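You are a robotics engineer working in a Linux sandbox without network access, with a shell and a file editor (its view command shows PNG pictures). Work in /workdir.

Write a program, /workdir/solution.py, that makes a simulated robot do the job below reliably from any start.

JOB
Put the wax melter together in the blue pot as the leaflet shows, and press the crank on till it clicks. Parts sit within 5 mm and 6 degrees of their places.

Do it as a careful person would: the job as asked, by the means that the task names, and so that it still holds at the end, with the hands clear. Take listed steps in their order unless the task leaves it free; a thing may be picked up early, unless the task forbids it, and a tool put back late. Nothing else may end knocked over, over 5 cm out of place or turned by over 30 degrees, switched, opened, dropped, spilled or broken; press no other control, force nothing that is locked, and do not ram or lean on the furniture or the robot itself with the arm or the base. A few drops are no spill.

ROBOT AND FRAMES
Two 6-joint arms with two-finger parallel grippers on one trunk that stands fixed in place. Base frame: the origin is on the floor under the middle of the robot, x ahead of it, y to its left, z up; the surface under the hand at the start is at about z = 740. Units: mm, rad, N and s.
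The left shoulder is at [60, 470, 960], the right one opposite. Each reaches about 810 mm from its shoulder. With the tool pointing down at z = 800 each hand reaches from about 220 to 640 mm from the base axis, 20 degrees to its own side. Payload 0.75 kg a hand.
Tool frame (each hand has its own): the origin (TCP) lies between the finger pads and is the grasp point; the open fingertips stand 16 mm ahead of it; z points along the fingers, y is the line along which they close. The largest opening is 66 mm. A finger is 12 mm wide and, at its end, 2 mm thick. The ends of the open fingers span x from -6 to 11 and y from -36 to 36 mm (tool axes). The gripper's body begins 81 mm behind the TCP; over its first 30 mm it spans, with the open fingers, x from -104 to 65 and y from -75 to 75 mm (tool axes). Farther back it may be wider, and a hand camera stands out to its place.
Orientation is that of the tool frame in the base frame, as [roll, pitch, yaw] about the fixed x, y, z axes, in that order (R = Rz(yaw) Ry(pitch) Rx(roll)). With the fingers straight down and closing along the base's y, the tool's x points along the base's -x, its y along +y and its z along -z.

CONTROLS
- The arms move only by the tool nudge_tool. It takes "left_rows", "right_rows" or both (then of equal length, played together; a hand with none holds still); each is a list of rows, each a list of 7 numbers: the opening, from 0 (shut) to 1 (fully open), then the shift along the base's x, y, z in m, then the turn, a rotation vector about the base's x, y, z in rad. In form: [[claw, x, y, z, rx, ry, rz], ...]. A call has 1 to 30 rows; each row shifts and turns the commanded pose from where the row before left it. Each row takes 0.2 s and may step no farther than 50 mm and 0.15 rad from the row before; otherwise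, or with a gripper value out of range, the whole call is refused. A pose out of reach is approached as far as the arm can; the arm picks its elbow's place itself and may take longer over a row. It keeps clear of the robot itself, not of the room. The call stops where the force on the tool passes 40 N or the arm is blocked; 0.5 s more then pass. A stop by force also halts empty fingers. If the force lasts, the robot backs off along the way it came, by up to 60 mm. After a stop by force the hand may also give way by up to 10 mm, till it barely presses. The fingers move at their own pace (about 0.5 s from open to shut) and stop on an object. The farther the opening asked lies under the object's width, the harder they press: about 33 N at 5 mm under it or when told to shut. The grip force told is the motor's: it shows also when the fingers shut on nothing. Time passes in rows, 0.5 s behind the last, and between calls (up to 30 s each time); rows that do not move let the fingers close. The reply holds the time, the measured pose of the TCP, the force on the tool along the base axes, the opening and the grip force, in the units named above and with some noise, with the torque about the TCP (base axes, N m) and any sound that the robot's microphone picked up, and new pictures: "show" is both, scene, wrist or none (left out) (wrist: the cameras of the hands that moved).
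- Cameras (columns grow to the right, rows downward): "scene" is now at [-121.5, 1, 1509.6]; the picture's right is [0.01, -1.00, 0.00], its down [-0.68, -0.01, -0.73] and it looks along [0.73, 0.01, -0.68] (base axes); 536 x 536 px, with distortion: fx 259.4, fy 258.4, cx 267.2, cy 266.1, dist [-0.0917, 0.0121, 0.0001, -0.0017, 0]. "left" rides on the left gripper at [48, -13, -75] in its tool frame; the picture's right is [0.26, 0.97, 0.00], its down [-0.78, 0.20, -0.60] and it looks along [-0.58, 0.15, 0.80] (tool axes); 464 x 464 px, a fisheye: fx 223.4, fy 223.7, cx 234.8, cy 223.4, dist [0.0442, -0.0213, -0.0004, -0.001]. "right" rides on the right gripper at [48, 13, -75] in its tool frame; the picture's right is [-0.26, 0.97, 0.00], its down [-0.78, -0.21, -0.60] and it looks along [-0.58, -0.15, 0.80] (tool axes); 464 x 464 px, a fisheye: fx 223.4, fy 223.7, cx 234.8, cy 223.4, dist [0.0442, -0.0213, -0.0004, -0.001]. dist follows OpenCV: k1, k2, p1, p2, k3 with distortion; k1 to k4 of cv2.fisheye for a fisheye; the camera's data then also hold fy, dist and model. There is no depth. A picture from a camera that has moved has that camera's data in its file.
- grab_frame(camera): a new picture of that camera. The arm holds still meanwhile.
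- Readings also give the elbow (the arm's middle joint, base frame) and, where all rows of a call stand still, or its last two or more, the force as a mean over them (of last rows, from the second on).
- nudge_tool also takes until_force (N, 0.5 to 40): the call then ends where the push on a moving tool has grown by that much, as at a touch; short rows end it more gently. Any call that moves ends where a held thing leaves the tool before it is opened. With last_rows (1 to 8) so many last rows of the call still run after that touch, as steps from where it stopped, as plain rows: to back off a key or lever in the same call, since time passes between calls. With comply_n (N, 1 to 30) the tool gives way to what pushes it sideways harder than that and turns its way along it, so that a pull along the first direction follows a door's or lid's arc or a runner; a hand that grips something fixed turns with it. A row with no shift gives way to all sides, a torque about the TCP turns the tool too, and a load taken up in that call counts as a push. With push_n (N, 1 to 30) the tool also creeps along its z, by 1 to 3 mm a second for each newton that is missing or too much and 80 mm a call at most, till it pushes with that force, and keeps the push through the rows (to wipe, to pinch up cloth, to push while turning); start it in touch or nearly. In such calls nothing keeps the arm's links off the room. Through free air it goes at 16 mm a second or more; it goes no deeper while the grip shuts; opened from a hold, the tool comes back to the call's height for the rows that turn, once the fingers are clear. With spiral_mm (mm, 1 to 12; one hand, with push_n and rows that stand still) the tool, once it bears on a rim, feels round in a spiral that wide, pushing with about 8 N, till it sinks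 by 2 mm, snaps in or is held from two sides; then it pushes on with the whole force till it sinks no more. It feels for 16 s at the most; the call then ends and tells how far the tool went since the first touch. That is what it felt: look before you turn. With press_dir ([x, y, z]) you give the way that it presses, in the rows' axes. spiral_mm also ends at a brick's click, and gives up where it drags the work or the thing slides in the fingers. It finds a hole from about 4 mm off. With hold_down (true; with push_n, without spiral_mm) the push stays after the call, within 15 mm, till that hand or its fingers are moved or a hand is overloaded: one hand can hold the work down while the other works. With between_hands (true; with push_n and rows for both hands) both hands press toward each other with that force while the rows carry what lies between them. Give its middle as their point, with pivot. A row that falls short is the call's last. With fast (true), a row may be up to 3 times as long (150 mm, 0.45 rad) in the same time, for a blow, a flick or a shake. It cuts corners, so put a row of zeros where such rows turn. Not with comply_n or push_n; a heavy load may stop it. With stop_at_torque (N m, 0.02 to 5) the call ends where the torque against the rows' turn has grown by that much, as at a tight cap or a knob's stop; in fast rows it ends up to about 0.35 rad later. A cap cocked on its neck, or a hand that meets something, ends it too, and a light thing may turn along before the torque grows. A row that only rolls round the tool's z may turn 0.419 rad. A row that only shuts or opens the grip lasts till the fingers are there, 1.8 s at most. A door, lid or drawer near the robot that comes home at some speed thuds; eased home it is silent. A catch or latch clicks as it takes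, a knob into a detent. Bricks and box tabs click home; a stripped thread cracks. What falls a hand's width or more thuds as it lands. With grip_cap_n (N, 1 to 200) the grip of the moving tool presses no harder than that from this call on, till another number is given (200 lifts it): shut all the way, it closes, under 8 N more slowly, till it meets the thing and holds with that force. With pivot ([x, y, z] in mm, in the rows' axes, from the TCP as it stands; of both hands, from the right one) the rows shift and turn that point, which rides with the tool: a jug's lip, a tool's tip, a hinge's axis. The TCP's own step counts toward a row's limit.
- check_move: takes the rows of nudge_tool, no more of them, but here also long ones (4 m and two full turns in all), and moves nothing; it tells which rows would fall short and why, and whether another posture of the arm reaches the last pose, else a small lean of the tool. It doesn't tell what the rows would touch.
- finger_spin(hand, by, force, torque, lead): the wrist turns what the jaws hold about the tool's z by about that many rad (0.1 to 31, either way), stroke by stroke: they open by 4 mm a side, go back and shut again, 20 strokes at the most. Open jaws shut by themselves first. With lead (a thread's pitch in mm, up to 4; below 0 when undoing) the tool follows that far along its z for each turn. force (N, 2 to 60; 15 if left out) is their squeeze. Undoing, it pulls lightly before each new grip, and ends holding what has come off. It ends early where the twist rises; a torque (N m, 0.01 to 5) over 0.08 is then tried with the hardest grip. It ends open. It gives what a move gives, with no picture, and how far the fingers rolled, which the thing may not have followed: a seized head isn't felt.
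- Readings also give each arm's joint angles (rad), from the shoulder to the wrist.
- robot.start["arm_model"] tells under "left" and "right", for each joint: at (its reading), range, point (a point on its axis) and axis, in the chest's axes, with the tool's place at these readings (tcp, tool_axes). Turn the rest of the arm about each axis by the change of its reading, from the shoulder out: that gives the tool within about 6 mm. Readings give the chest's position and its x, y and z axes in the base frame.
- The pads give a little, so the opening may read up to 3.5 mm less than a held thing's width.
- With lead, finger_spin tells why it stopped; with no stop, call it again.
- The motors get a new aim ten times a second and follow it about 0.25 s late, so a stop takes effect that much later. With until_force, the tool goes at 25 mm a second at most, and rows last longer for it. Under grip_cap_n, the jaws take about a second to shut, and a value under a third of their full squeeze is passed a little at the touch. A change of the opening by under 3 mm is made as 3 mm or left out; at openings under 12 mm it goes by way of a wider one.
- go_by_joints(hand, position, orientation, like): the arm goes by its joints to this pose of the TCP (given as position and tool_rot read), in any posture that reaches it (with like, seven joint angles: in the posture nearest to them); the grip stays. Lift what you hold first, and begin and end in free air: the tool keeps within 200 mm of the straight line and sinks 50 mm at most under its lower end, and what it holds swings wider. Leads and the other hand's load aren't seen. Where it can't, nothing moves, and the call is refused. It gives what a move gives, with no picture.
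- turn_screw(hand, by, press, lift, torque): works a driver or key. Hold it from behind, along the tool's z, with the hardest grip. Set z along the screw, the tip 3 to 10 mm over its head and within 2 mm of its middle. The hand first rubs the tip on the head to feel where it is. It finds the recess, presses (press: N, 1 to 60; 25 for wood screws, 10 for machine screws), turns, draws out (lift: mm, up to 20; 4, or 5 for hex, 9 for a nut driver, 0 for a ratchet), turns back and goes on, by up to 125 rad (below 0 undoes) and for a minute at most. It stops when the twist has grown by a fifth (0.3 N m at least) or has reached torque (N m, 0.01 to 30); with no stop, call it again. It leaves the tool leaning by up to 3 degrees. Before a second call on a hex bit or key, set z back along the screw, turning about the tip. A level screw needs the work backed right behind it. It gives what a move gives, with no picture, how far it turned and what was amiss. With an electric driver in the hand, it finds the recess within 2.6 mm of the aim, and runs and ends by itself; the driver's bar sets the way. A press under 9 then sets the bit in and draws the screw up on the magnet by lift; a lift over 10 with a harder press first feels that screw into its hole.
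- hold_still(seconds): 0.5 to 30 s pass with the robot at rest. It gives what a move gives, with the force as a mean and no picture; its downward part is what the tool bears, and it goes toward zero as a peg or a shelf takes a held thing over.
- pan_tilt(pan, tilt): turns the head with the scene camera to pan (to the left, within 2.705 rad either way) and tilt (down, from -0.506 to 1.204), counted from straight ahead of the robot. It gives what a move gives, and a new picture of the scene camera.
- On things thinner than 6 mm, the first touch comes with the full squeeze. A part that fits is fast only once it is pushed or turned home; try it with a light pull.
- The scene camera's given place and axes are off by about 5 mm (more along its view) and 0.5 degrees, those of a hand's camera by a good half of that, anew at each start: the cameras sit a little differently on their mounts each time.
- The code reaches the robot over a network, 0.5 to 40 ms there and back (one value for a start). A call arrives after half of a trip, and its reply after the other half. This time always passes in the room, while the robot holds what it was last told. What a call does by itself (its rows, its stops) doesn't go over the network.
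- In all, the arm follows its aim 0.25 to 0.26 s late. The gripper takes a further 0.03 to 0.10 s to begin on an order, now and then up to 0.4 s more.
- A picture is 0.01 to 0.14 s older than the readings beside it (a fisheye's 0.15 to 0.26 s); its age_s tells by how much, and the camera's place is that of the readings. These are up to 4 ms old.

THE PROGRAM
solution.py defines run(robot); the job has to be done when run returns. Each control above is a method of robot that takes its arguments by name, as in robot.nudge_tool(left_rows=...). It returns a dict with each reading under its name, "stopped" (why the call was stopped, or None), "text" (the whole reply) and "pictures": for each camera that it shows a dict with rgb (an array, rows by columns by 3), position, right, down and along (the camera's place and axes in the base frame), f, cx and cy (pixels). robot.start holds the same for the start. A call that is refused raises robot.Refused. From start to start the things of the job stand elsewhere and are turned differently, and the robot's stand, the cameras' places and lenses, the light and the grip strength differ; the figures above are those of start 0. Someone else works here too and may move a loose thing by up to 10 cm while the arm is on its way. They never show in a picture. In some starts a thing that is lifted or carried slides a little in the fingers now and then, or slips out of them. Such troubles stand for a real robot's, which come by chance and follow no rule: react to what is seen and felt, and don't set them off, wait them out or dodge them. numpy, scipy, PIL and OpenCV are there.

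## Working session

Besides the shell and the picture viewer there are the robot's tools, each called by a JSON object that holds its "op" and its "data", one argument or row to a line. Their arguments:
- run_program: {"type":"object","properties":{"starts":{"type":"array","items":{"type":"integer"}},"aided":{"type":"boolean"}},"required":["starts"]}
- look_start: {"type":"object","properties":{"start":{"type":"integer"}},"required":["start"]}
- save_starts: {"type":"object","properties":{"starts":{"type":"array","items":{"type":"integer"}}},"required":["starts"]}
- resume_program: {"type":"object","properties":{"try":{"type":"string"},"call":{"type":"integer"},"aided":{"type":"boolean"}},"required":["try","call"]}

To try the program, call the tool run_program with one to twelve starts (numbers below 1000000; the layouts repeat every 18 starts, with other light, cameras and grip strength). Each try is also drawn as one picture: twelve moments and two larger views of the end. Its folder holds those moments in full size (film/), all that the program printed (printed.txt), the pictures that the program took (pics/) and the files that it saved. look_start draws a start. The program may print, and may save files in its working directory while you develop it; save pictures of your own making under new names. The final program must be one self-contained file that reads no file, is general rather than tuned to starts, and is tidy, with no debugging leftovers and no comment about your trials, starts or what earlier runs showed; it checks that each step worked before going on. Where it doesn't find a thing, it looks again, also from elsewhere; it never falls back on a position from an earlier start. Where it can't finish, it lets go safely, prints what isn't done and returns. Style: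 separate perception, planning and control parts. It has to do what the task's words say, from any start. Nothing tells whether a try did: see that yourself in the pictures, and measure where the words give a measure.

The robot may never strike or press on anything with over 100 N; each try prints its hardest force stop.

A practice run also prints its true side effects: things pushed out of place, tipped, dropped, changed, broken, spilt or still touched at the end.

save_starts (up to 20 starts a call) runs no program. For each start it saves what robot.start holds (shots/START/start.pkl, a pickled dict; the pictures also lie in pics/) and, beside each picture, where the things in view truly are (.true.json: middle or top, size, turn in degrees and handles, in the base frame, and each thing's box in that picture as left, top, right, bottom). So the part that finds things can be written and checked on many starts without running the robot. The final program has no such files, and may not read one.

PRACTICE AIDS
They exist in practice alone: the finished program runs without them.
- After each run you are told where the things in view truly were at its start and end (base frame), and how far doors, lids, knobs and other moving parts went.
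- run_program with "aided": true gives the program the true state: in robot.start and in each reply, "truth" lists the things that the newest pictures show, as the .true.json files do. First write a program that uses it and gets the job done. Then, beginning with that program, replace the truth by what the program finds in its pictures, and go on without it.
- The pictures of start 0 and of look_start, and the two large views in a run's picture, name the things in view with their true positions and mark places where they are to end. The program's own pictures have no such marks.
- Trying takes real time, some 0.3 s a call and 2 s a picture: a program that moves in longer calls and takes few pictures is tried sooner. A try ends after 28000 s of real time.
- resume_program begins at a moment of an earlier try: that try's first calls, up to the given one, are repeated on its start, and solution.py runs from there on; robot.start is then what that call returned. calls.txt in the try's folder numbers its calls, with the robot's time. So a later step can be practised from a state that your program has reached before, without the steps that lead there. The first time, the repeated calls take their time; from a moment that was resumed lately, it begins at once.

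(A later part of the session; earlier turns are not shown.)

```bash
cd /workdir && cat dev/eng.py dev/dims2.py dev/mock.py dev/show.py dev/zoom.py dev/tr.sh; ls runs runs/*008* | head -60
```

```text
import glob,pickle,sys,time,os
for f in sorted(glob.glob('/workdir/src/[a-y]_*.py')): exec(compile(open(f).read(),f,'exec'))
from vz import load,mont,lab,gam
np.set_printoptions(precision=2,suppress=True,linewidth=200)
NAMES={'water pot':'pot','trivet':'trivet','wax pot':'wax pot','stirrer':'stirrer','melter lid':'lid','wax strainer':'strainer','stopper':'stopper','dial thermometer':'thermometer','crank':'crank','stirrer block':'block','lid tray':'tray','pot tray':'tray'}
def true_pose(t,side=1):
    n=NAMES[t['name']]; c=t['centre']; y=(t['yaw']+90)*DEG
    if n=='crank':
        if t['tilt']>45: return shift(*c)@turn_z(y)@turn_x(side*88*DEG)@shift(26,0,-18)
        return shift(*c)@turn_z(y)@shift(26,0,-18)
    return shift(c[0],c[1],t['foot_top_z'][0])@turn_z(y)@shift({'pot':-11,'lid':-19}.get(n,0))
def true_things(truth): return {t['name']:Thing(NAMES[t['name']],true_pose(t)) for t in truth if t['name'] in NAMES}
def read_tool(o,h): return pose_of(o[h+'_position'],Rotation.from_euler('xyz',o[h+'_tool_rot']).as_matrix())
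def mkview(o,h,E,pic=None):
    if h=='scene': return View(o['pictures'][h])
    return View((pic or o)['pictures'][h],E[h],read_tool(o,h),o[h+'_gripper_width'])
def draw(view,things,zoom=2,focus=None,size=None,fingers=False,others=()):
    ol=outlines_of([view],things,[*things,*others])+(outlines_of([view],view.fingers,[]) if fingers else [])
    im=gam(view.lens['rgb'][...,::-1]); x0=y0=0; n=im.shape[0]
    if focus is not None:
        P=np.vstack([o.pixels for o in ol if o.thing is focus] or [np.array([[0,0],[n,n]])]); c=(P.min(0)+P.max(0))/2; n=(P.max(0)-P.min(0)).max()+14; x0,y0=c-n/2
    if size: zoom=size/n
    N=size or int(n*zoom)
    im=cv2.warpAffine(im,np.array([[zoom,0,-x0*zoom],[0,zoom,-y0*zoom]],float),(N,N),flags=cv2.INTER_CUBIC)
    for o in ol:
        for p in (o.pixels-(x0,y0))*zoom: cv2.circle(im,(int(p[0]*16),int(p[1]*16)),14,(255,0,255),-1,cv2.LINE_AA,4)
    return im
def all_truth(L): return list({t['name']:t for o in L[::-1] for t in o.get('truth',[])}.values())
def rundir(n,s): return glob.glob(f'/workdir/runs/{n:03d}_*start{s}')[0]
def runlog(n,s): return pickle.load(open(rundir(n,s)+'/log.pkl','rb'))
def with_rgb(n,s,LOG,i):
    o=dict(LOG[i][2]); o['pictures']={c:dict(p,rgb=cv2.imread(f'{rundir(n,s)}/pics/{i:03d}_{c}.png')[...,::-1].copy()) for c,p in o['pictures'].items()}; return o
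def snapview(n,s,LOG,sn):
    tag,i,h,cam,mount,things=sn
    o=with_rgb(n,s,LOG,i); v=mkview(o,h,{h:ArmErrors(h)}); v.mount=mount; tool=cam@inverse(mount); v.errors.tool=lambda q:tool
    T=[]
    for name,pose,holder in things: t=Thing(name,pose); t.put(pose,holder=holder); T.append(t)
    return v,T
def with_rgb(n,s,LOG,i):
    nums=sorted({int(os.path.basename(f).split('_')[0]) for f in glob.glob(rundir(n,s)+'/pics/*.png')}); idx=[j for j,l in enumerate(LOG) if l[2]['pictures']]
    k=nums[idx.index(i)-len(idx)] if i in idx else 0
    o=dict(LOG[i][2]); o['pictures']={c:dict(p,rgb=cv2.imread(f'{rundir(n,s)}/pics/{k:03d}_{c}.png')[...,::-1].copy()) for c,p in o['pictures'].items()}; return o
def groups(n,s,tags=None):
    LOG,SNAP=runlog(n,s); out=[]; last=None
    for sn in SNAP:
        if tags and sn[0] not in tags: last=None; continue
        same=last is not None and last[0]==sn[0] and last[1]<sn[1] and len(last[5])==len(sn[5]) and all(np.allclose(a[1],b[1]) for a,b in zip(last[5],sn[5]))
        if same: out[-1].append(sn)
        else: out.append([sn])
        last=sn
    return LOG,out
def group_views(n,s,LOG,g):
    V=[]
    for sn in g: v,T=snapview(n,s,LOG,sn); v.call=sn[1]; V.append(v)
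    return V,T
TN={v:k for k,v in NAMES.items()}
def truth_at(LOG,c,name):
    for i in range(c,-1,-1):
        if LOG[i][2]['pictures']:
            for t in LOG[i][2].get('truth',[]):
                if t['name']==TN[name]: return t
from eng import *
def shapes(n,P):
    g=type('P',(),P)
    if n=='pot': return [Turned([(0,0),(g.R0,0),(g.R,85),(g.Ri,85),(g.Rf,5),(0,5)]),Turned([(g.pr,g.b1),(g.pr,g.ph),(g.pt,g.top),(0,g.top)],shift(g.px),soft=(1,)),box((75,g.bx),(-g.by,g.by),(g.b0,g.b1),(0,1,2))]+[rod((-19,s*g.hy,g.hz),(19,s*g.hy,g.hz),g.hr) for s in(-1,1)]+[rod((x,s*77,g.hz),(x,s*98,g.hz),g.hr) for s in(-1,1) for x in(-g.hx,g.hx)]
    if n=='trivet': return [Turned([(g.R,0),(g.R,g.H),(g.Ri,g.H),(g.Ri,0)]),box((-g.w,g.w),(-64,64),(g.b0,g.b1),(1,3))]
    if n=='wax pot': return [Turned([(0,0),(g.R0,0),(g.Rl,g.f1-1),(g.F,g.f1-1),(g.F,g.f1),(g.Rl,g.f1),(g.R,95),(g.Ri,95),(g.Rf,g.fl),(0,g.fl)],soft=(2,3)),Turned([(g.br0,g.fl),(g.br,g.bh),(g.bi,g.bh),(g.bb,g.bz)])]
    if n=='stirrer': return [Turned([(0,0),(g.r,0),(g.r,g.Hc),(g.rt,g.H),(0,g.H)],soft=(2,)),box((-g.t,g.t),(4,g.L),(g.z0,g.z1),(1,2,3)),box((-g.t,g.t),(-g.L,-4),(g.z0,g.z1),(0,1,3))]
    if n=='lid': return [Turned([(0,0),(54,0),(54,g.z-2),(g.R,g.z-2),(g.R,g.z),(0,g.z)],soft=(1,2)),Turned([(g.hr,g.z),(g.hr,g.H),(g.hi,g.H),(g.hi,g.z)]),Turned([(g.pr,g.z),(g.pr,g.z+.01)],shift(y=g.py),soft=(0,)),Turned([(g.br,g.z),(g.br,g.bh),(g.bi,g.bh),(2.5,g.bh-2.9)],shift(y=g.by),soft=(3,)),prism([(63,-g.w),(g.L-g.c,-g.w),(g.L,g.c-g.w),(g.L,g.w-g.c),(g.L-g.c,g.w),(63,g.w)],g.z-2,g.z,range(5)),Turned([(g.tr,g.z),(g.tr,g.z+.01)],shift(g.px),soft=(0,))]
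    if n=='strainer': return [Turned([(0,0),(g.r0,0),(g.r,g.c),(g.r,g.z),(g.R,g.z),(g.R,g.H),(g.m,g.H),(g.ri,g.zi),(g.ri,2),(0,2)])]
    if n=='stopper': return [Turned([(0,0),(g.r0,0),(g.r,g.z0),(g.R,g.z0),(g.R,g.z1),(g.k,g.z1),(g.kt,g.H),(0,g.H)])]
    if n=='thermometer': return [Turned([(0,0),(g.r,0),(g.r,g.z),(g.R,g.z),(g.R,g.Hb),(g.f,g.H),(0,g.H)])]
    if n=='crank': return [Turned([(g.k0,g.z1),(g.k1,g.kz),(g.k2,g.kh),(0,g.kh)],shift(g.kx),soft=(1,)),box((g.L,-9),(-g.w,g.w),(g.z0,g.z1),(0,2,3)),Turned([(0,10),(4,10),(g.m,0),(g.R,0),(g.R,g.Hc),(g.Rt,g.H),(0,g.H)])]
D={'pot':dict(R0=74.3,R=75,Ri=72.6,Rf=72,pr=4.2,ph=130,pt=2.2,top=135,px=88,bx=96.5,by=8.5,b0=60,b1=73,hy=106,hz=71,hr=3.5,hx=25.5),
'trivet':dict(R=69,H=14.8,Ri=65.7,w=4.9,b0=0,b1=14.2),
'wax pot':dict(R0=59.5,Rl=60,R=60,f1=60,F=70.5,Ri=58.2,Rf=58,fl=3,br0=12.7,br=12.9,bh=29.5,bi=10.5,bb=5,bz=20),
'stirrer':dict(r=4,Hc=139,rt=2.7,H=142,t=1.2,L=47,z0=29.5,z1=43.5),
'lid':dict(R=64,z=11.5,hr=9.9,H=45.3,hi=4.5,pr=16.7,py=34,br=6.8,bh=24.6,bi=4.7,by=-39,w=14,L=102,c=6,tr=5.9,px=88),
'strainer':dict(r0=12,r=15.2,c=3.1,z=20,R=20,H=32,m=15,ri=13,zi=29.3),
'stopper':dict(r0=9.7,r=11.7,z0=8.3,z1=11.4,R=17,k=7,kt=7,H=22),
'thermometer':dict(r=2,z=58.6,R=15,Hb=69.5,H=71,f=13.7),
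'crank':dict(m=5.1,R=10,Hc=18,Rt=8.5,H=20,L=-61.5,w=6.3,z0=0,z1=9.2,k0=6.5,k1=8,kz=27,k2=5.7,kh=36,kx=-54)}
FIX={'pot':('R',),'trivet':('R',),'wax pot':('R',),'stirrer':('H','L'),'lid':('R','H'),'strainer':('R','H'),'stopper':('R','H'),'thermometer':('R','H'),'crank':('kh','kx')}
def system(V,t,T,P,reach,keys):
    t.solids=shapes(t.name,P); OL=outlines_of(V,[t],T)
    if not OL: return None
    for o in OL: o.match(reach)
    def allcurves(o,solids):
        pose=o.view.seen_pose(t); return pose,[c for s in solids for c in s.edges(inverse(pose)[:3,3])]
    base=[allcurves(o,t.solids) for o in OL]; idxs=[{ci:cKDTree(b[1][ci][:,:3]).query(o.points[o.curve==ci])[1] for ci in np.unique(o.curve)} for o,b in zip(OL,base)]
    cols=[]
    for k in keys:
        col=[]
        for o,(pose,c0),ix in zip(OL,base,idxs):
            cs=allcurves(o,ALT[k])[1]; pts=o.points.copy()
            if len(cs)==len(c0):
              for ci,idx in ix.items():
                if len(cs[ci])==len(c0[ci]): pts[o.curve==ci]=cs[ci][idx,:3]
            col.append(((o.view.pixels(apply(pose,pts))-o.pixels)*o.across).sum(1)/0.003)
        cols.append(np.concatenate(col))
    r=np.concatenate([o.misses() for o in OL]); pc=[]
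    for k,sz in enumerate(t.play.spread):
        t.play.value[k]+=1e-3*sz; pc.append((np.concatenate([o.misses() for o in OL])-r)/1e-3); t.play.value[k]-=1e-3*sz
    tol=max(.35*reach,.6); W=np.concatenate([o.trust for o in OL])/(1+(r/tol)**2)**1.5/tol**2
    J=np.array(cols).T; K=np.array(pc).T; A=np.linalg.inv((K.T*W)@K+np.eye(6)); B=(J.T*W)@K
    return (J.T*W)@J-B@A@B.T,(J.T*W)@r-B@A@((K.T*W)@r)
runs=[a.split(':') for a in os.environ.get('RUNS','8:1 8:3 8:10').split()]
for name in sys.argv[1:]:
    P=D[name]; keys=[k for k in P if k not in FIX[name]]; GS=[]
    for n,s in runs:
        LOG,gs=groups(int(n),s); mine=[]
        for g in gs:
            if not any(x[0]==name for x in g[0][5]): continue
            V,T=group_views(int(n),s,LOG,g); t=next(t for t in T if t.name==name)
            if min(length(apply(v.seen_pose(t),t.middle)) for v in V)>170+1.3*t.radius or (len(V)==1 and not t.holder): continue
            if likeness(V,t,T)>0.48: mine.append((V,t,T))
        GS+=mine[::max(1,len(mine)//9)]
    l0=np.mean([likeness(*g) for g in GS])
    for it,reach in enumerate((3,3,2,2,2,2,2,2)):
        ALT={k:shapes(name,dict(P,**{k:P[k]+0.003})) for k in keys}; H=np.eye(len(keys))*3; b=0
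        for V,t,T in GS:
            t.solids=shapes(name,P)
            if it==0:
                p=t.pose if t.holder or is_lying(t.pose) else upright(t.pose@shift(*t.middle))@shift(*-t.middle)
                t.put(p,loose(2,2 if t.holder or is_lying(p) or name=='thermometer' else (.4,.4,2)),t.holder,apply(p,t.middle))
            fit(V,[t],[t.play],T,(reach+1,reach) if it==0 else (reach,))
            r=system(V,t,T,P,reach,keys)
            if r: H=H+r[0]; b=b+r[1]
        for k,x in zip(keys,-1.4*np.linalg.solve(H,b)): P[k]+=x
    sd=np.sqrt(np.diag(np.linalg.inv(H)))
    print(name,len(GS),'%.2f -> %.2f'%(l0,np.mean([likeness(*g) for g in GS])),' '.join(f'{k}={P[k]:.1f}'+('?' if e>.15 else '') for k,e in zip(keys,sd)),flush=True)
# flow + planning test with stubbed perception
import eng,json
from eng import *
G=eng.__dict__
class Rob:
    class Refused(Exception): pass
    def __init__(s,n):
        s.start=pickle.load(open(f'/workdir/shots/{n}/start.pkl','rb')); s.C={}; s.n=0; s.rows=0; s.pics=0; s.w=dict(left=66,right=66)
        for h in SIDE: s.C[h]=forward_kinematics(h,inverse_kinematics(h,read_tool(s.start,h))-np.array([0,14,6,0,1,0])/1000)
        s.q={h:inverse_kinematics(h,read_tool(s.start,h)) for h in SIDE}
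    def nudge_tool(s,show=None,**k):
        o=dict(s.start); s.n+=1; s.pics+=bool(show)
        for h in SIDE:
            for r in k.get(h+'_rows',[]):
                s.rows+=1; s.C[h]=displaced(s.C[h],np.array(r[1:])*[1000,1000,1000,1,1,1]); s.w[h]=max(r[0]*66,s.width)
                c=inverse_kinematics(h,s.C[h])
                if c is None: print('   OUT OF REACH',s.n); continue
                s.q[h]=np.clip(s.q[h],c-lead_at(h,c,1),c-lead_at(h,c,-1))
                if abs(c[5])>3.05 or c[4]>2.2 or c[1]>1.25 or abs(c[3])>2.5: print('   LIMIT',s.n,c)
            T=forward_kinematics(h,s.q[h]); o[h+'_position']=T[:3,3]; o[h+'_tool_rot']=Rotation.from_matrix(T[:3,:3]).as_euler('xyz'); o[h+'_gripper_width']=s.w[h]
        o['stopped']=None; o['text']='snap'; return o
    def grab_frame(s,**k): s.pics+=1; return s.start
    pan_tilt=grab_frame; width=0
for f in ('track','track_held','likeness'): G[f]=lambda *a:1.0
for f in ('track_stack','read_dial','has_strayed'): G[f]=lambda *a:False
def survey(s):
    for a in s.arms.values(): s.park(a)
    T={}
    for f in glob.glob(f'/workdir/shots/{N}/**/*.true.json',recursive=True):
        d=json.load(open(f)); d=d if isinstance(d,list) else d.get('things',d)
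        for t in d: T[t['name']]=t
    for n,t in true_things(T.values()).items():
        if t.name=='tray': s.trays.append(t)
        else: s.things[t.name]=t
    s.trays.sort(key=lambda t:-t.position[1])
    c=s.things['crank']
    if is_lying(c.pose): c.put(shift(*T['crank']['centre'][:2],753)@turn_z(np.random.RandomState(N).uniform(0,6.28))@turn_x(88*DEG*(1 if N%2 else -1))@shift(26,0,-18))
    s.home=s.things['pot'].pose
Job.survey=survey
Job.find_stack=lambda s: s.views_toward(s.things['pot'].position+(0,0,60))
op=Job.pick
def pick(s,arm,t,g,w): s.robot.width=w; return op(s,arm,t,g,w)
Job.pick=pick
pl=Job.plan
def plan(s,t,*a,**k):
    r=pl(s,t,*a,**k); OUT.append(f'{t.name[:4]} {r[0].hand[0]} {r[1].cost:.1f}/{180-tilt_of(r[1].grasp)/DEG:.0f}'); return r
Job.plan=plan
for N in map(int,sys.argv[1:]):
    r=Rob(N); j=Job(r); OUT=[]; t0=time.time()
    try: j.work(); j.withdraw()
    except Trouble as e: print('TROUBLE',e)
    print(N,r.n,r.rows,r.pics,'%.0fs'%(time.time()-t0),' | '.join(OUT),flush=True)
# show.py run start call[:focus] ...
from eng import *
n,s=int(sys.argv[1]),sys.argv[2]; LOG,SNAP=runlog(n,s); ims=[]; size=int(os.environ.get('S',420))
for a in sys.argv[3:]:
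    c,_,f=a.partition(':'); c=int(c)
    while not LOG[c][2]['pictures']: c-=1
    sn=[x for x in SNAP if x[1]==c]
    if not sn: ims.append(lab(cv2.resize(gam(list(with_rgb(n,s,LOG,c)['pictures'].values())[0]['rgb'][...,::-1]),(size,size)),c)); continue
    v,T=snapview(n,s,LOG,sn[-1])
    ims.append(lab(draw(v,T,size=size,focus=next((t for t in T if t.name.replace(' ','')==f),None)),f'{c} {sn[-1][0]}'))
cv2.imwrite('/workdir/m1.png',mont(ims,min(len(ims),int(os.environ.get('C',4)))))
# zoom.py run:start:call:name:x,y,z:halfmm ...   (no overlay; O=1 overlay)
from eng import *
ims=[]; size=int(os.environ.get('S',310)); cache={}
for a in sys.argv[1:]:
    n,s,c,name,p,half=a.split(':'); n=int(n); c=int(c)
    if (n,s) not in cache: cache[n,s]=runlog(n,s)
    LOG,SNAP=cache[n,s]
    sn=[x for x in SNAP if x[1]<=c]; c=max(x[1] for x in sn); sn=[x for x in sn if x[1]==c][-1]
    v,T=snapview(n,s,LOG,sn); t=next(t for t in T if t.name.replace(' ','')==name)
    P=apply(v.seen_pose(t),eval(p)); px=v.pixels(P); h=float(half)/length(P)*223; z=size/2/h
    im=cv2.warpAffine(v.lens['rgb'][...,::-1],np.array([[z,0,-(px[0]-h)*z],[0,z,-(px[1]-h)*z]]),(size,size),flags=cv2.INTER_CUBIC)
    if os.environ.get('O'):
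        for o in outlines_of([v],T,T):
            for q in (o.pixels-(px-h))*z: cv2.circle(im,(int(q[0]*16),int(q[1]*16)),14,(255,0,255),-1,cv2.LINE_AA,4)
    ims.append(lab(im,f'{s}:{c}'))
cv2.imwrite('/workdir/m1.png',mont(ims,min(len(ims),int(os.environ.get('C',5)))))
#!/bin/bash
# tr.sh run start from to [all]
f=$(ls -d /workdir/runs/$(printf %03d $1)_*start$2)/trace.txt
if [ "$5" = all ]; then cat $f; else grep -v '  \. ' $f; fi | awk -v a=$3 -v b=$4 '$1>=a && $1<=b' | uniq | cut -c1-${W:-135}
runs:
002_start7
003_start7
004_start10
004_start3
005_start12
005_start3
006_start0
006_start1
006_start10
006_start11
006_start12
006_start15
006_start16
006_start2
006_start3
006_start5
006_start8
006_start9
007_start1
008_start1
008_start10
008_start3

runs/008_start1:
calls.txt
errors.pkl
film
film.png
log.pkl
pics
printed.txt
solution.py
trace.txt

runs/008_start10:
calls.txt
errors.pkl
film
film.png
log.pkl
pics
printed.txt
solution.py
trace.txt

runs/008_start3:
calls.txt
errors.pkl
film
film.png
log.pkl
pics
printed.txt
solution.py
trace.txt
```

View /workdir/runs/008_start3/film.png

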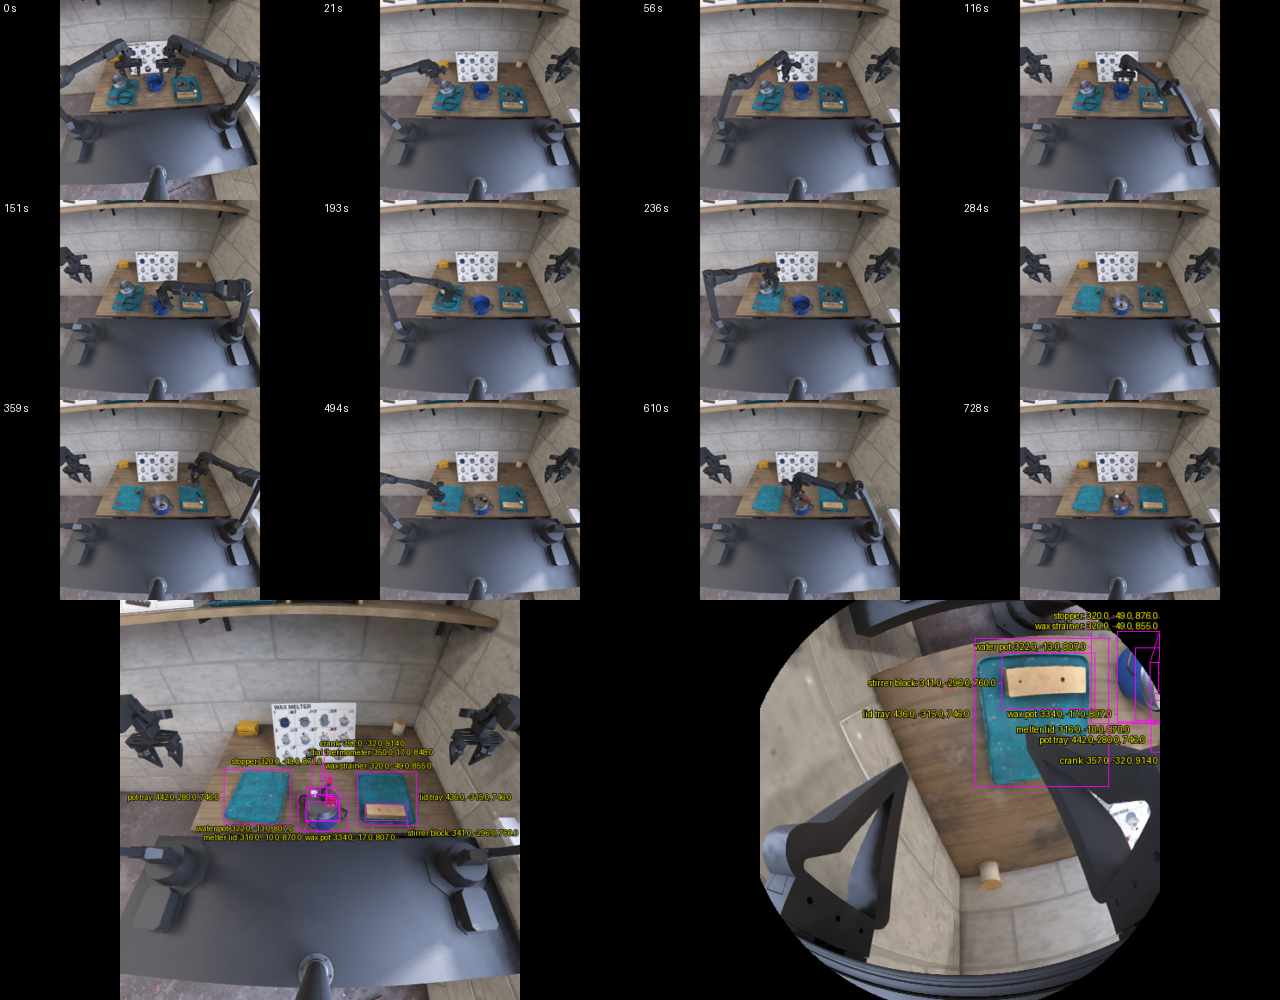

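```bash
cd /workdir && dev/tr.sh 8 3 0 600 | head -150
```

```text
3   seek pot 0.76 (511.7,-13.2,740.1 y156.9 t0.1) T[488.1,-19.3,740 y157 t0]
21   seek wax pot 0.75 (522.0,310.6,744.3 y-0.0 t0.2) T[513.0,309.0,744 y-6 t0]
21   seek trivet 0.73 (377.7,259.1,744.3 y-5.5 t0.1) T[370.0,259.0,744 y-6 t0]
21   seek strainer 0.76 (497.6,199.3,743.7 y0.0 t0.1) T[488.0,199.0,744 y-132 t0]
21   seek stopper 0.83 (373.0,371.0,744.4 y-0.0 t0.0) T[366.0,370.0,744 y-6 t0]
25   seek pot 0.71 (498.3,-18.9,738.7 y158.7 t0.1) T[488.1,-19.3,740 y157 t0]
44   seek lid 0.88 (456.4,-280.0,743.9 y-3.3 t0.2) T[462.0,-281.0,744 y-3 t0]
44   seek stirrer 0.64 (337.5,-262.9,749.7 y-3.0 t0.4) T[343.0,-265.0,749 y-3 t0]
44   seek thermometer 0.59 (331.5,-354.6,748.8 y-0.0 t0.7) T[339.0,-356.0,748 y-3 t1]
44   dial (331.5,-354.6,748.8 y-6.2 t0.7) T[339.0,-356.0,748 y-3 t1]
44   seek crank 0.85 (488.0,-388.2,755.3 y11.7 t89.0) T[465.0,-377.0,741 y-40 t88]
48   seek pot 0.68 (481.9,-18.1,739.4 y157.0 t0.1) T[488.1,-19.3,740 y157 t0]
48 found pot (492.6,-25.5,740.1 y156.2 t0.1) T[488.1,-19.3,740 y157 t0]
48 found wax pot (520.6,303.9,744.4 y-0.7 t0.1) T[513.0,309.0,744 y-6 t0]
48 found trivet (375.9,254.8,744.1 y-6.2 t0.0) T[370.0,259.0,744 y-6 t0]
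48 found strainer (494.7,193.8,744.0 y-0.7 t0.0) T[488.0,199.0,744 y-132 t0]
48 found stopper (372.7,366.4,744.0 y-0.7 t0.0) T[366.0,370.0,744 y-6 t0]
48 found lid (461.7,-287.1,744.2 y-4.0 t0.1) T[462.0,-281.0,744 y-3 t0]
48 found stirrer (342.1,-268.2,749.5 y-4.0 t0.2) T[343.0,-265.0,749 y-3 t0]
48 found thermometer (337.0,-360.5,748.9 y-7.3 t0.9) T[339.0,-356.0,748 y-3 t1]
48 found crank (491.6,-395.4,755.5 y11.1 t89.9) T[465.0,-377.0,741 y-40 t88]
48 found block (340.4,-298.5,744.5 y-4.1 t0.1) T[342.0,-295.0,744 y-3 t0]
48 left -0.2,0.2,-0.4,2.0,-1.9,2.2 -1.1,0.3,-1.4
48 right -1.8,0.1,-0.3,2.3,1.7,1.3 -1.4,-0.1,-1.1
48 PLAN pot right cost 2.5 lean 0 q 1.16,0.60,1.49,-0.04,1.03,-0.83 goal (336.6,-13.5,740.1 y156.2 t0.1)
52   see pot 0.69 (492.5,-25.1,740.3 y156.2 t0.2) T[488.1,-19.3,740 y157 t0]
57 grip -> 2.0 32.6
70   seek pot 0.73 (335.9,-21.1,739.7 y155.2 t0.3) T[332.0,-17.5,740 y156 t0]
70   see pot 0.72 (335.9,-21.1,739.7 y155.2 t0.3) T[332.0,-17.5,740 y156 t0]
71 PLAN trivet left cost 1.9 lean 0 q 1.08,1.04,0.87,-0.04,1.27,-0.96 goal (335.9,-21.1,744.7 y-24.8 t0.0)
75   see pot 0.62 (335.7,-22.3,738.2 y155.6 t0.4) T[332.0,-17.5,740 y156 t0]
80   see trivet 0.84 (376.7,254.5,744.7 y-6.3 t0.1) T[370.0,259.0,744 y-6 t0]
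86 grip -> 9.4 32.7
91 held trivet 0.88 shift -0.2,-0.0,0.2 turn 0.1,0.5,0.1 (335.5,-23.4,839.6 y-24.7 t0.3) T[332.0,-18.0,838 y-24 t0]
99 enter True off 0.7,-0.3,-6.1
104 lowered trivet True off 0.5,-1.0,3.1,-0.2,0.0,-0.0
113   see pot 0.62 (335.8,-21.9,740.3 y155.8 t0.7) T[332.0,-17.5,740 y156 t0]
113   see trivet 0.74 (336.1,-23.4,746.1 y-24.3 t0.2) T[332.0,-18.0,745 y-24 t0]
113 CHECK trivet -0.1
113 PLAN wax pot left cost 2.8 lean 0 q 1.17,0.79,1.03,-0.04,1.35,-0.34 goal (335.6,-22.1,760.3 y-54.2 t0.0)
117   see pot 0.64 (335.7,-21.4,739.3 y156.0 t0.6) T[332.0,-17.5,740 y156 t0]
117   see trivet 0.77 (335.7,-23.2,745.8 y-24.1 t0.7) T[332.0,-18.0,745 y-24 t0]
122   see wax pot 0.70 (520.2,303.9,745.2 y-0.7 t0.3) T[513.0,309.0,744 y-6 t0]
127 grip -> 2.0 33.2
132 held wax pot 0.77 shift 0.5,-1.3,-0.1 turn 0.9,-0.3,-0.9 (331.9,-19.7,837.6 y-52.9 t1.4) T[330.0,-15.0,834 y-57 t1]
136 enter True off -0.7,-0.7,-6.0
145 enter True off 0.8,-1.2,-3.8
146 lowered wax pot True off 0.6,-0.7,2.0,-0.2,-0.2,0.1
155   see pot 0.50 (335.8,-21.3,738.7 y156.1 t0.4) T[332.0,-17.5,740 y156 t0]
155   see wax pot 0.74 (336.6,-22.3,761.3 y-53.6 t0.4) T[334.0,-17.0,760 y-58 t0]
155 CHECK wax pot 0.0
156 PLAN stirrer right cost 0.9 lean 0 q 1.05,0.68,1.09,-0.04,1.34,0.37 goal (336.6,-22.3,765.3 y-24.3 t0.0)
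160   see stirrer 0.70 (342.2,-269.4,749.0 y-4.1 t0.6) T[343.0,-265.0,749 y-3 t0]
165 grip -> 6.6 32.5
170 held stirrer 0.71 shift -0.2,-0.9,0.4 turn 0.1,-0.3,-0.4 (336.6,-25.3,805.7 y-24.2 t0.2) T[333.0,-22.0,807 y-23 t0]
170   see pot 0.53 (336.5,-18.0,739.0 y155.6 t0.7) T[332.0,-17.5,740 y156 t0]
170   see wax pot 0.71 (337.8,-20.7,760.6 y-53.9 t0.2) T[334.0,-17.0,760 y-58 t0]
176 enter True off -0.8,1.2,-5.3
178 lowered stirrer True off -0.6,-0.2,-1.6,0.0,0.3,-0.2
186   see pot 0.47 (337.4,-18.6,739.2 y156.5 t0.4) T[332.0,-17.5,740 y156 t0]
186   see wax pot 0.69 (337.7,-20.7,760.3 y-53.8 t0.2) T[334.0,-17.0,760 y-58 t0]
186   see stirrer 0.72 (337.7,-21.4,763.6 y-26.2 t0.4) T[334.0,-18.0,764 y-25 t0]
186 CHECK stirrer -1.5
186 PLAN lid right cost 1.1 lean 0 q 1.05,0.68,1.10,-0.04,1.33,-1.19 goal (338.1,-20.8,848.3 y155.3 t0.0)
190   see pot 0.48 (336.4,-19.3,738.7 y157.1 t0.9) T[332.0,-17.5,740 y156 t0]
190   see wax pot 0.70 (337.5,-21.1,760.1 y-53.6 t0.3) T[334.0,-17.0,760 y-58 t0]
190   see stirrer 0.68 (337.5,-20.9,763.2 y-26.6 t0.3) T[334.0,-18.0,764 y-25 t0]
196   see lid 0.88 (461.8,-287.0,744.3 y-4.0 t0.2) T[462.0,-281.0,744 y-3 t0]
202 grip -> 18.7 32.8
206 held lid 0.83 shift 0.5,-0.9,-0.6 turn 0.1,-0.0,1.1 (339.0,-21.3,922.9 y155.0 t0.7) T[335.5,-18.4,922 y157 t1]
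213 enter True off 0.1,-0.6,-7.1
222 enter True off -0.8,-0.3,-6.5
230 enter True off 0.3,0.4,-3.5
231 lowered lid True off 0.0,0.4,-0.2,-0.1,-0.4,0.6
239   see pot 0.51 (337.0,-19.1,738.6 y155.0 t0.8) T[332.0,-17.5,740 y156 t0]
239   see wax pot 0.66 (338.2,-20.8,759.4 y-55.7 t0.7) T[334.0,-17.0,760 y-58 t0]
239   see lid 0.85 (336.9,-20.2,847.8 y153.6 t0.1) T[333.2,-17.0,848 y155 t0]
239 CHECK lid -0.8
240 PLAN strainer left cost 3.7 lean 4 q 1.09,0.93,0.70,0.02,1.51,-0.97 goal (321.8,-50.7,839.3 y-85.7 t0.0)
244   see strainer 0.79 (494.8,193.5,744.2 y-0.7 t0.2) T[488.0,199.0,744 y-132 t0]
249 grip -> 37.8 33.0
254 held strainer 0.68 shift 0.4,0.3,-0.7 turn -0.4,-0.2,0.0 (322.6,-50.8,874.5 y-85.5 t0.4) T[319.0,-46.0,873 y143 t1]
254   see pot 0.53 (335.2,-22.1,741.2 y155.4 t0.3) T[332.0,-17.5,740 y156 t0]
254   see wax pot 0.00 (337.8,-22.8,760.9 y-55.0 t0.1) T[334.0,-17.0,760 y-58 t0]
254   see lid 0.84 (336.3,-22.1,848.9 y154.3 t0.1) T[333.2,-17.0,848 y155 t0]
259 enter True off -0.3,0.9,-8.1
260 lowered strainer True off 0.9,-0.3,0.3,-0.1,-0.1,0.2
269   see pot 0.53 (335.5,-19.7,740.1 y155.8 t0.9) T[332.0,-17.5,740 y156 t0]
269   see wax pot 0.62 (336.4,-22.0,760.6 y-54.7 t0.5) T[334.0,-17.0,760 y-58 t0]
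269   see lid 0.85 (336.4,-22.0,848.7 y154.4 t0.2) T[333.2,-17.0,848 y155 t0]
269   see strainer 0.76 (322.7,-53.0,839.8 y-83.9 t0.5) T[319.0,-48.0,839 y144 t0]
269 CHECK strainer 0.0
269 PLAN stopper left cost 3.7 lean 4 q 1.10,0.93,0.64,0.01,1.55,-0.70 goal (322.7,-53.2,863.3 y-85.4 t0.0)
274   see stopper 0.78 (373.4,366.4,744.2 y-0.7 t0.2) T[366.0,370.0,744 y-6 t0]
283 grip -> 0.0 25.7
283 PRINT Trouble: the fingers have not closed on the stopper
286 PLAN stopper left cost 3.8 lean 4 q 1.10,0.93,0.64,0.01,1.55,-0.70 goal (322.7,-53.2,863.3 y-85.4 t0.0)
291   see stopper 0.03 (365.7,371.6,744.2 y-0.7 t0.1) T[358.0,314.0,744 y-2 t0]
291 PRINT Trouble: the stopper is no longer where it was
295   seek stopper 0.80 (364.0,310.1,743.9 y-0.0 t0.0) T[358.0,314.0,744 y-2 t0]
295 PLAN stopper left cost 3.6 lean 4 q 1.10,0.93,0.64,0.01,1.55,-0.70 goal (322.7,-53.2,863.3 y-70.4 t0.0)
299   see stopper 0.78 (364.5,310.2,743.8 y-0.0 t0.1) T[358.0,314.0,744 y-2 t0]
304 grip -> 12.5 32.6
309 held stopper 0.68 shift -0.8,-0.4,0.3 turn -0.1,-1.0,0.0 (323.4,-53.6,891.2 y-70.2 t1.3) T[320.0,-48.0,891 y-73 t0]
309   see pot 0.47 (336.0,-21.0,740.5 y157.3 t0.4) T[332.0,-17.5,740 y156 t0]
309   see wax pot 0.00 (336.5,-21.9,760.9 y-54.6 t0.0) T[334.0,-17.0,760 y-58 t0]
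309   see lid 0.82 (336.4,-21.9,848.9 y154.5 t0.1) T[333.2,-17.0,848 y155 t0]
309   see strainer 0.75 (322.8,-53.2,839.9 y-83.8 t0.1) T[319.0,-48.0,839 y144 t0]
317 enter True off 0.2,-0.7,-5.3
318 lowered stopper True off -0.0,-0.2,2.4,-0.5,-0.3,-0.0
327   see pot 0.51 (336.1,-20.7,739.1 y155.7 t0.5) T[332.0,-17.5,740 y156 t0]
327   see wax pot 0.66 (336.9,-22.1,760.6 y-54.6 t0.2) T[334.0,-17.0,760 y-58 t0]
327   see lid 0.82 (336.4,-21.9,848.8 y154.5 t0.1) T[333.2,-17.0,848 y155 t0]
327   see stopper 0.78 (323.0,-53.4,865.2 y-68.2 t0.3) T[320.0,-48.0,865 y-71 t1]
327 CHECK stopper 0.0
328 PLAN thermometer right cost 2.0 lean 4 q 1.05,0.80,0.90,-0.02,1.35,-0.41 goal (353.2,13.3,813.8 y155.1 t0.0)
332   see thermometer 0.73 (338.9,-357.5,748.5 y-7.4 t3.3) T[339.0,-356.0,748 y-3 t1]
332   dial (338.9,-357.5,748.5 y-9.4 t3.3) T[339.0,-356.0,748 y-3 t1]
337 grip -> 28.5 33.1
342 held thermometer 0.63 shift -0.7,-0.5,1.0 turn 1.1,0.3,-0.1 (354.1,12.6,889.1 y155.3 t1.2) T[349.0,16.0,890 y162 t3]
342   dial (354.1,12.6,889.1 y165.0 t1.2) T[349.0,16.0,890 y162 t3]
342   see pot 0.37 (336.4,-19.9,739.9 y157.9 t0.2) T[332.0,-17.5,740 y156 t0]
342   see wax pot 0.00 (337.5,-20.9,759.9 y-55.4 t0.2) T[334.0,-17.0,760 y-58 t0]
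342   see lid 0.84 (337.0,-20.4,847.8 y153.8 t0.2) T[333.2,-17.0,848 y155 t0]
342   see stopper 0.55 (323.3,-51.2,864.0 y-69.0 t0.2) T[320.0,-48.0,865 y-71 t1]
357 enter True off -0.3,-0.0,-7.8
361 lowered thermometer True off 0.2,0.7,-1.4,0.1,-0.2,-0.1
370   see pot 0.57 (335.4,-21.2,740.2 y154.7 t0.3) T[332.0,-17.5,740 y156 t0]
370   see wax pot 0.59 (337.4,-21.1,760.0 y-55.1 t0.5) T[334.0,-17.0,760 y-58 t0]
370   see lid 0.86 (337.3,-20.1,848.0 y154.2 t0.2) T[333.2,-17.0,848 y155 t0]
370   see thermometer 0.64 (353.4,11.2,811.3 y157.9 t4.0) T[349.0,18.0,813 y154 t0]
370   dial (353.4,11.2,811.3 y157.0 t4.0) T[349.0,18.0,813 y154 t0]
370 CHECK thermometer 1.8
370 PLAN crank right cost 6.3 lean 46 q -0.07,0.62,1.98,1.00,0.95,0.64 goal (489.0,-352.3,744.1 y0.0 t0.0)
375   see crank 0.76 (491.3,-395.2,755.2 y9.7 t89.9) T[465.0,-377.0,741 y-40 t88]
380 grip -> 15.2 33.3
385 held crank 0.75 shift -2.2,1.6,-0.5 turn 0.8,4.9,-0.7 (490.2,-350.2,773.1 y1.2 t5.0) T[491.0,-344.5,772 y1 t2]
390 lowered crank True off 1.6,0.5,1.5,0.5,-0.4,-0.3
393 PLAN crank right cost 1.7 lean 0 q 1.06,0.67,1.05,-0.04,1.40,-1.18 goal (337.4,-19.9,896.0 y155.3 t0.0)
398   see crank 0.80 (491.0,-351.3,745.7 y-1.7 t0.4) T[493.0,-345.5,744 y-1 t0]
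403 grip -> 18.3 33.4
407 held crank 0.51 shift 2.1,0.5,-0.2 turn -2.3,-10.8,2.6 (335.0,-20.1,924.7 y152.8 t10.4) T[332.7,-18.6,923 y149 t1]
407   see pot 0.53 (336.8,-19.1,737.3 y157.5 t0.3) T[332.0,-17.5,740 y156 t0]
407   see wax pot 0.63 (337.5,-20.6,759.8 y-55.0 t0.2) T[334.0,-17.0,760 y-58 t0]
407   see lid 0.77 (337.2,-19.8,847.8 y151.2 t0.1) T[333.2,-17.0,848 y155 t0]
407   see thermometer 0.46 (352.8,11.3,812.8 y157.1 t1.0) T[349.0,18.0,813 y154 t0]
410 enter True off 0.4,0.3,-5.5
416 PRINT ! ['heard: snap']
416 lowered crank True off -7.6,3.4,-5.3,1.6,2.9,-1.2
425   see pot 0.50 (336.5,-19.3,737.3 y154.7 t0.3) T[332.0,-17.5,740 y156 t0]
```

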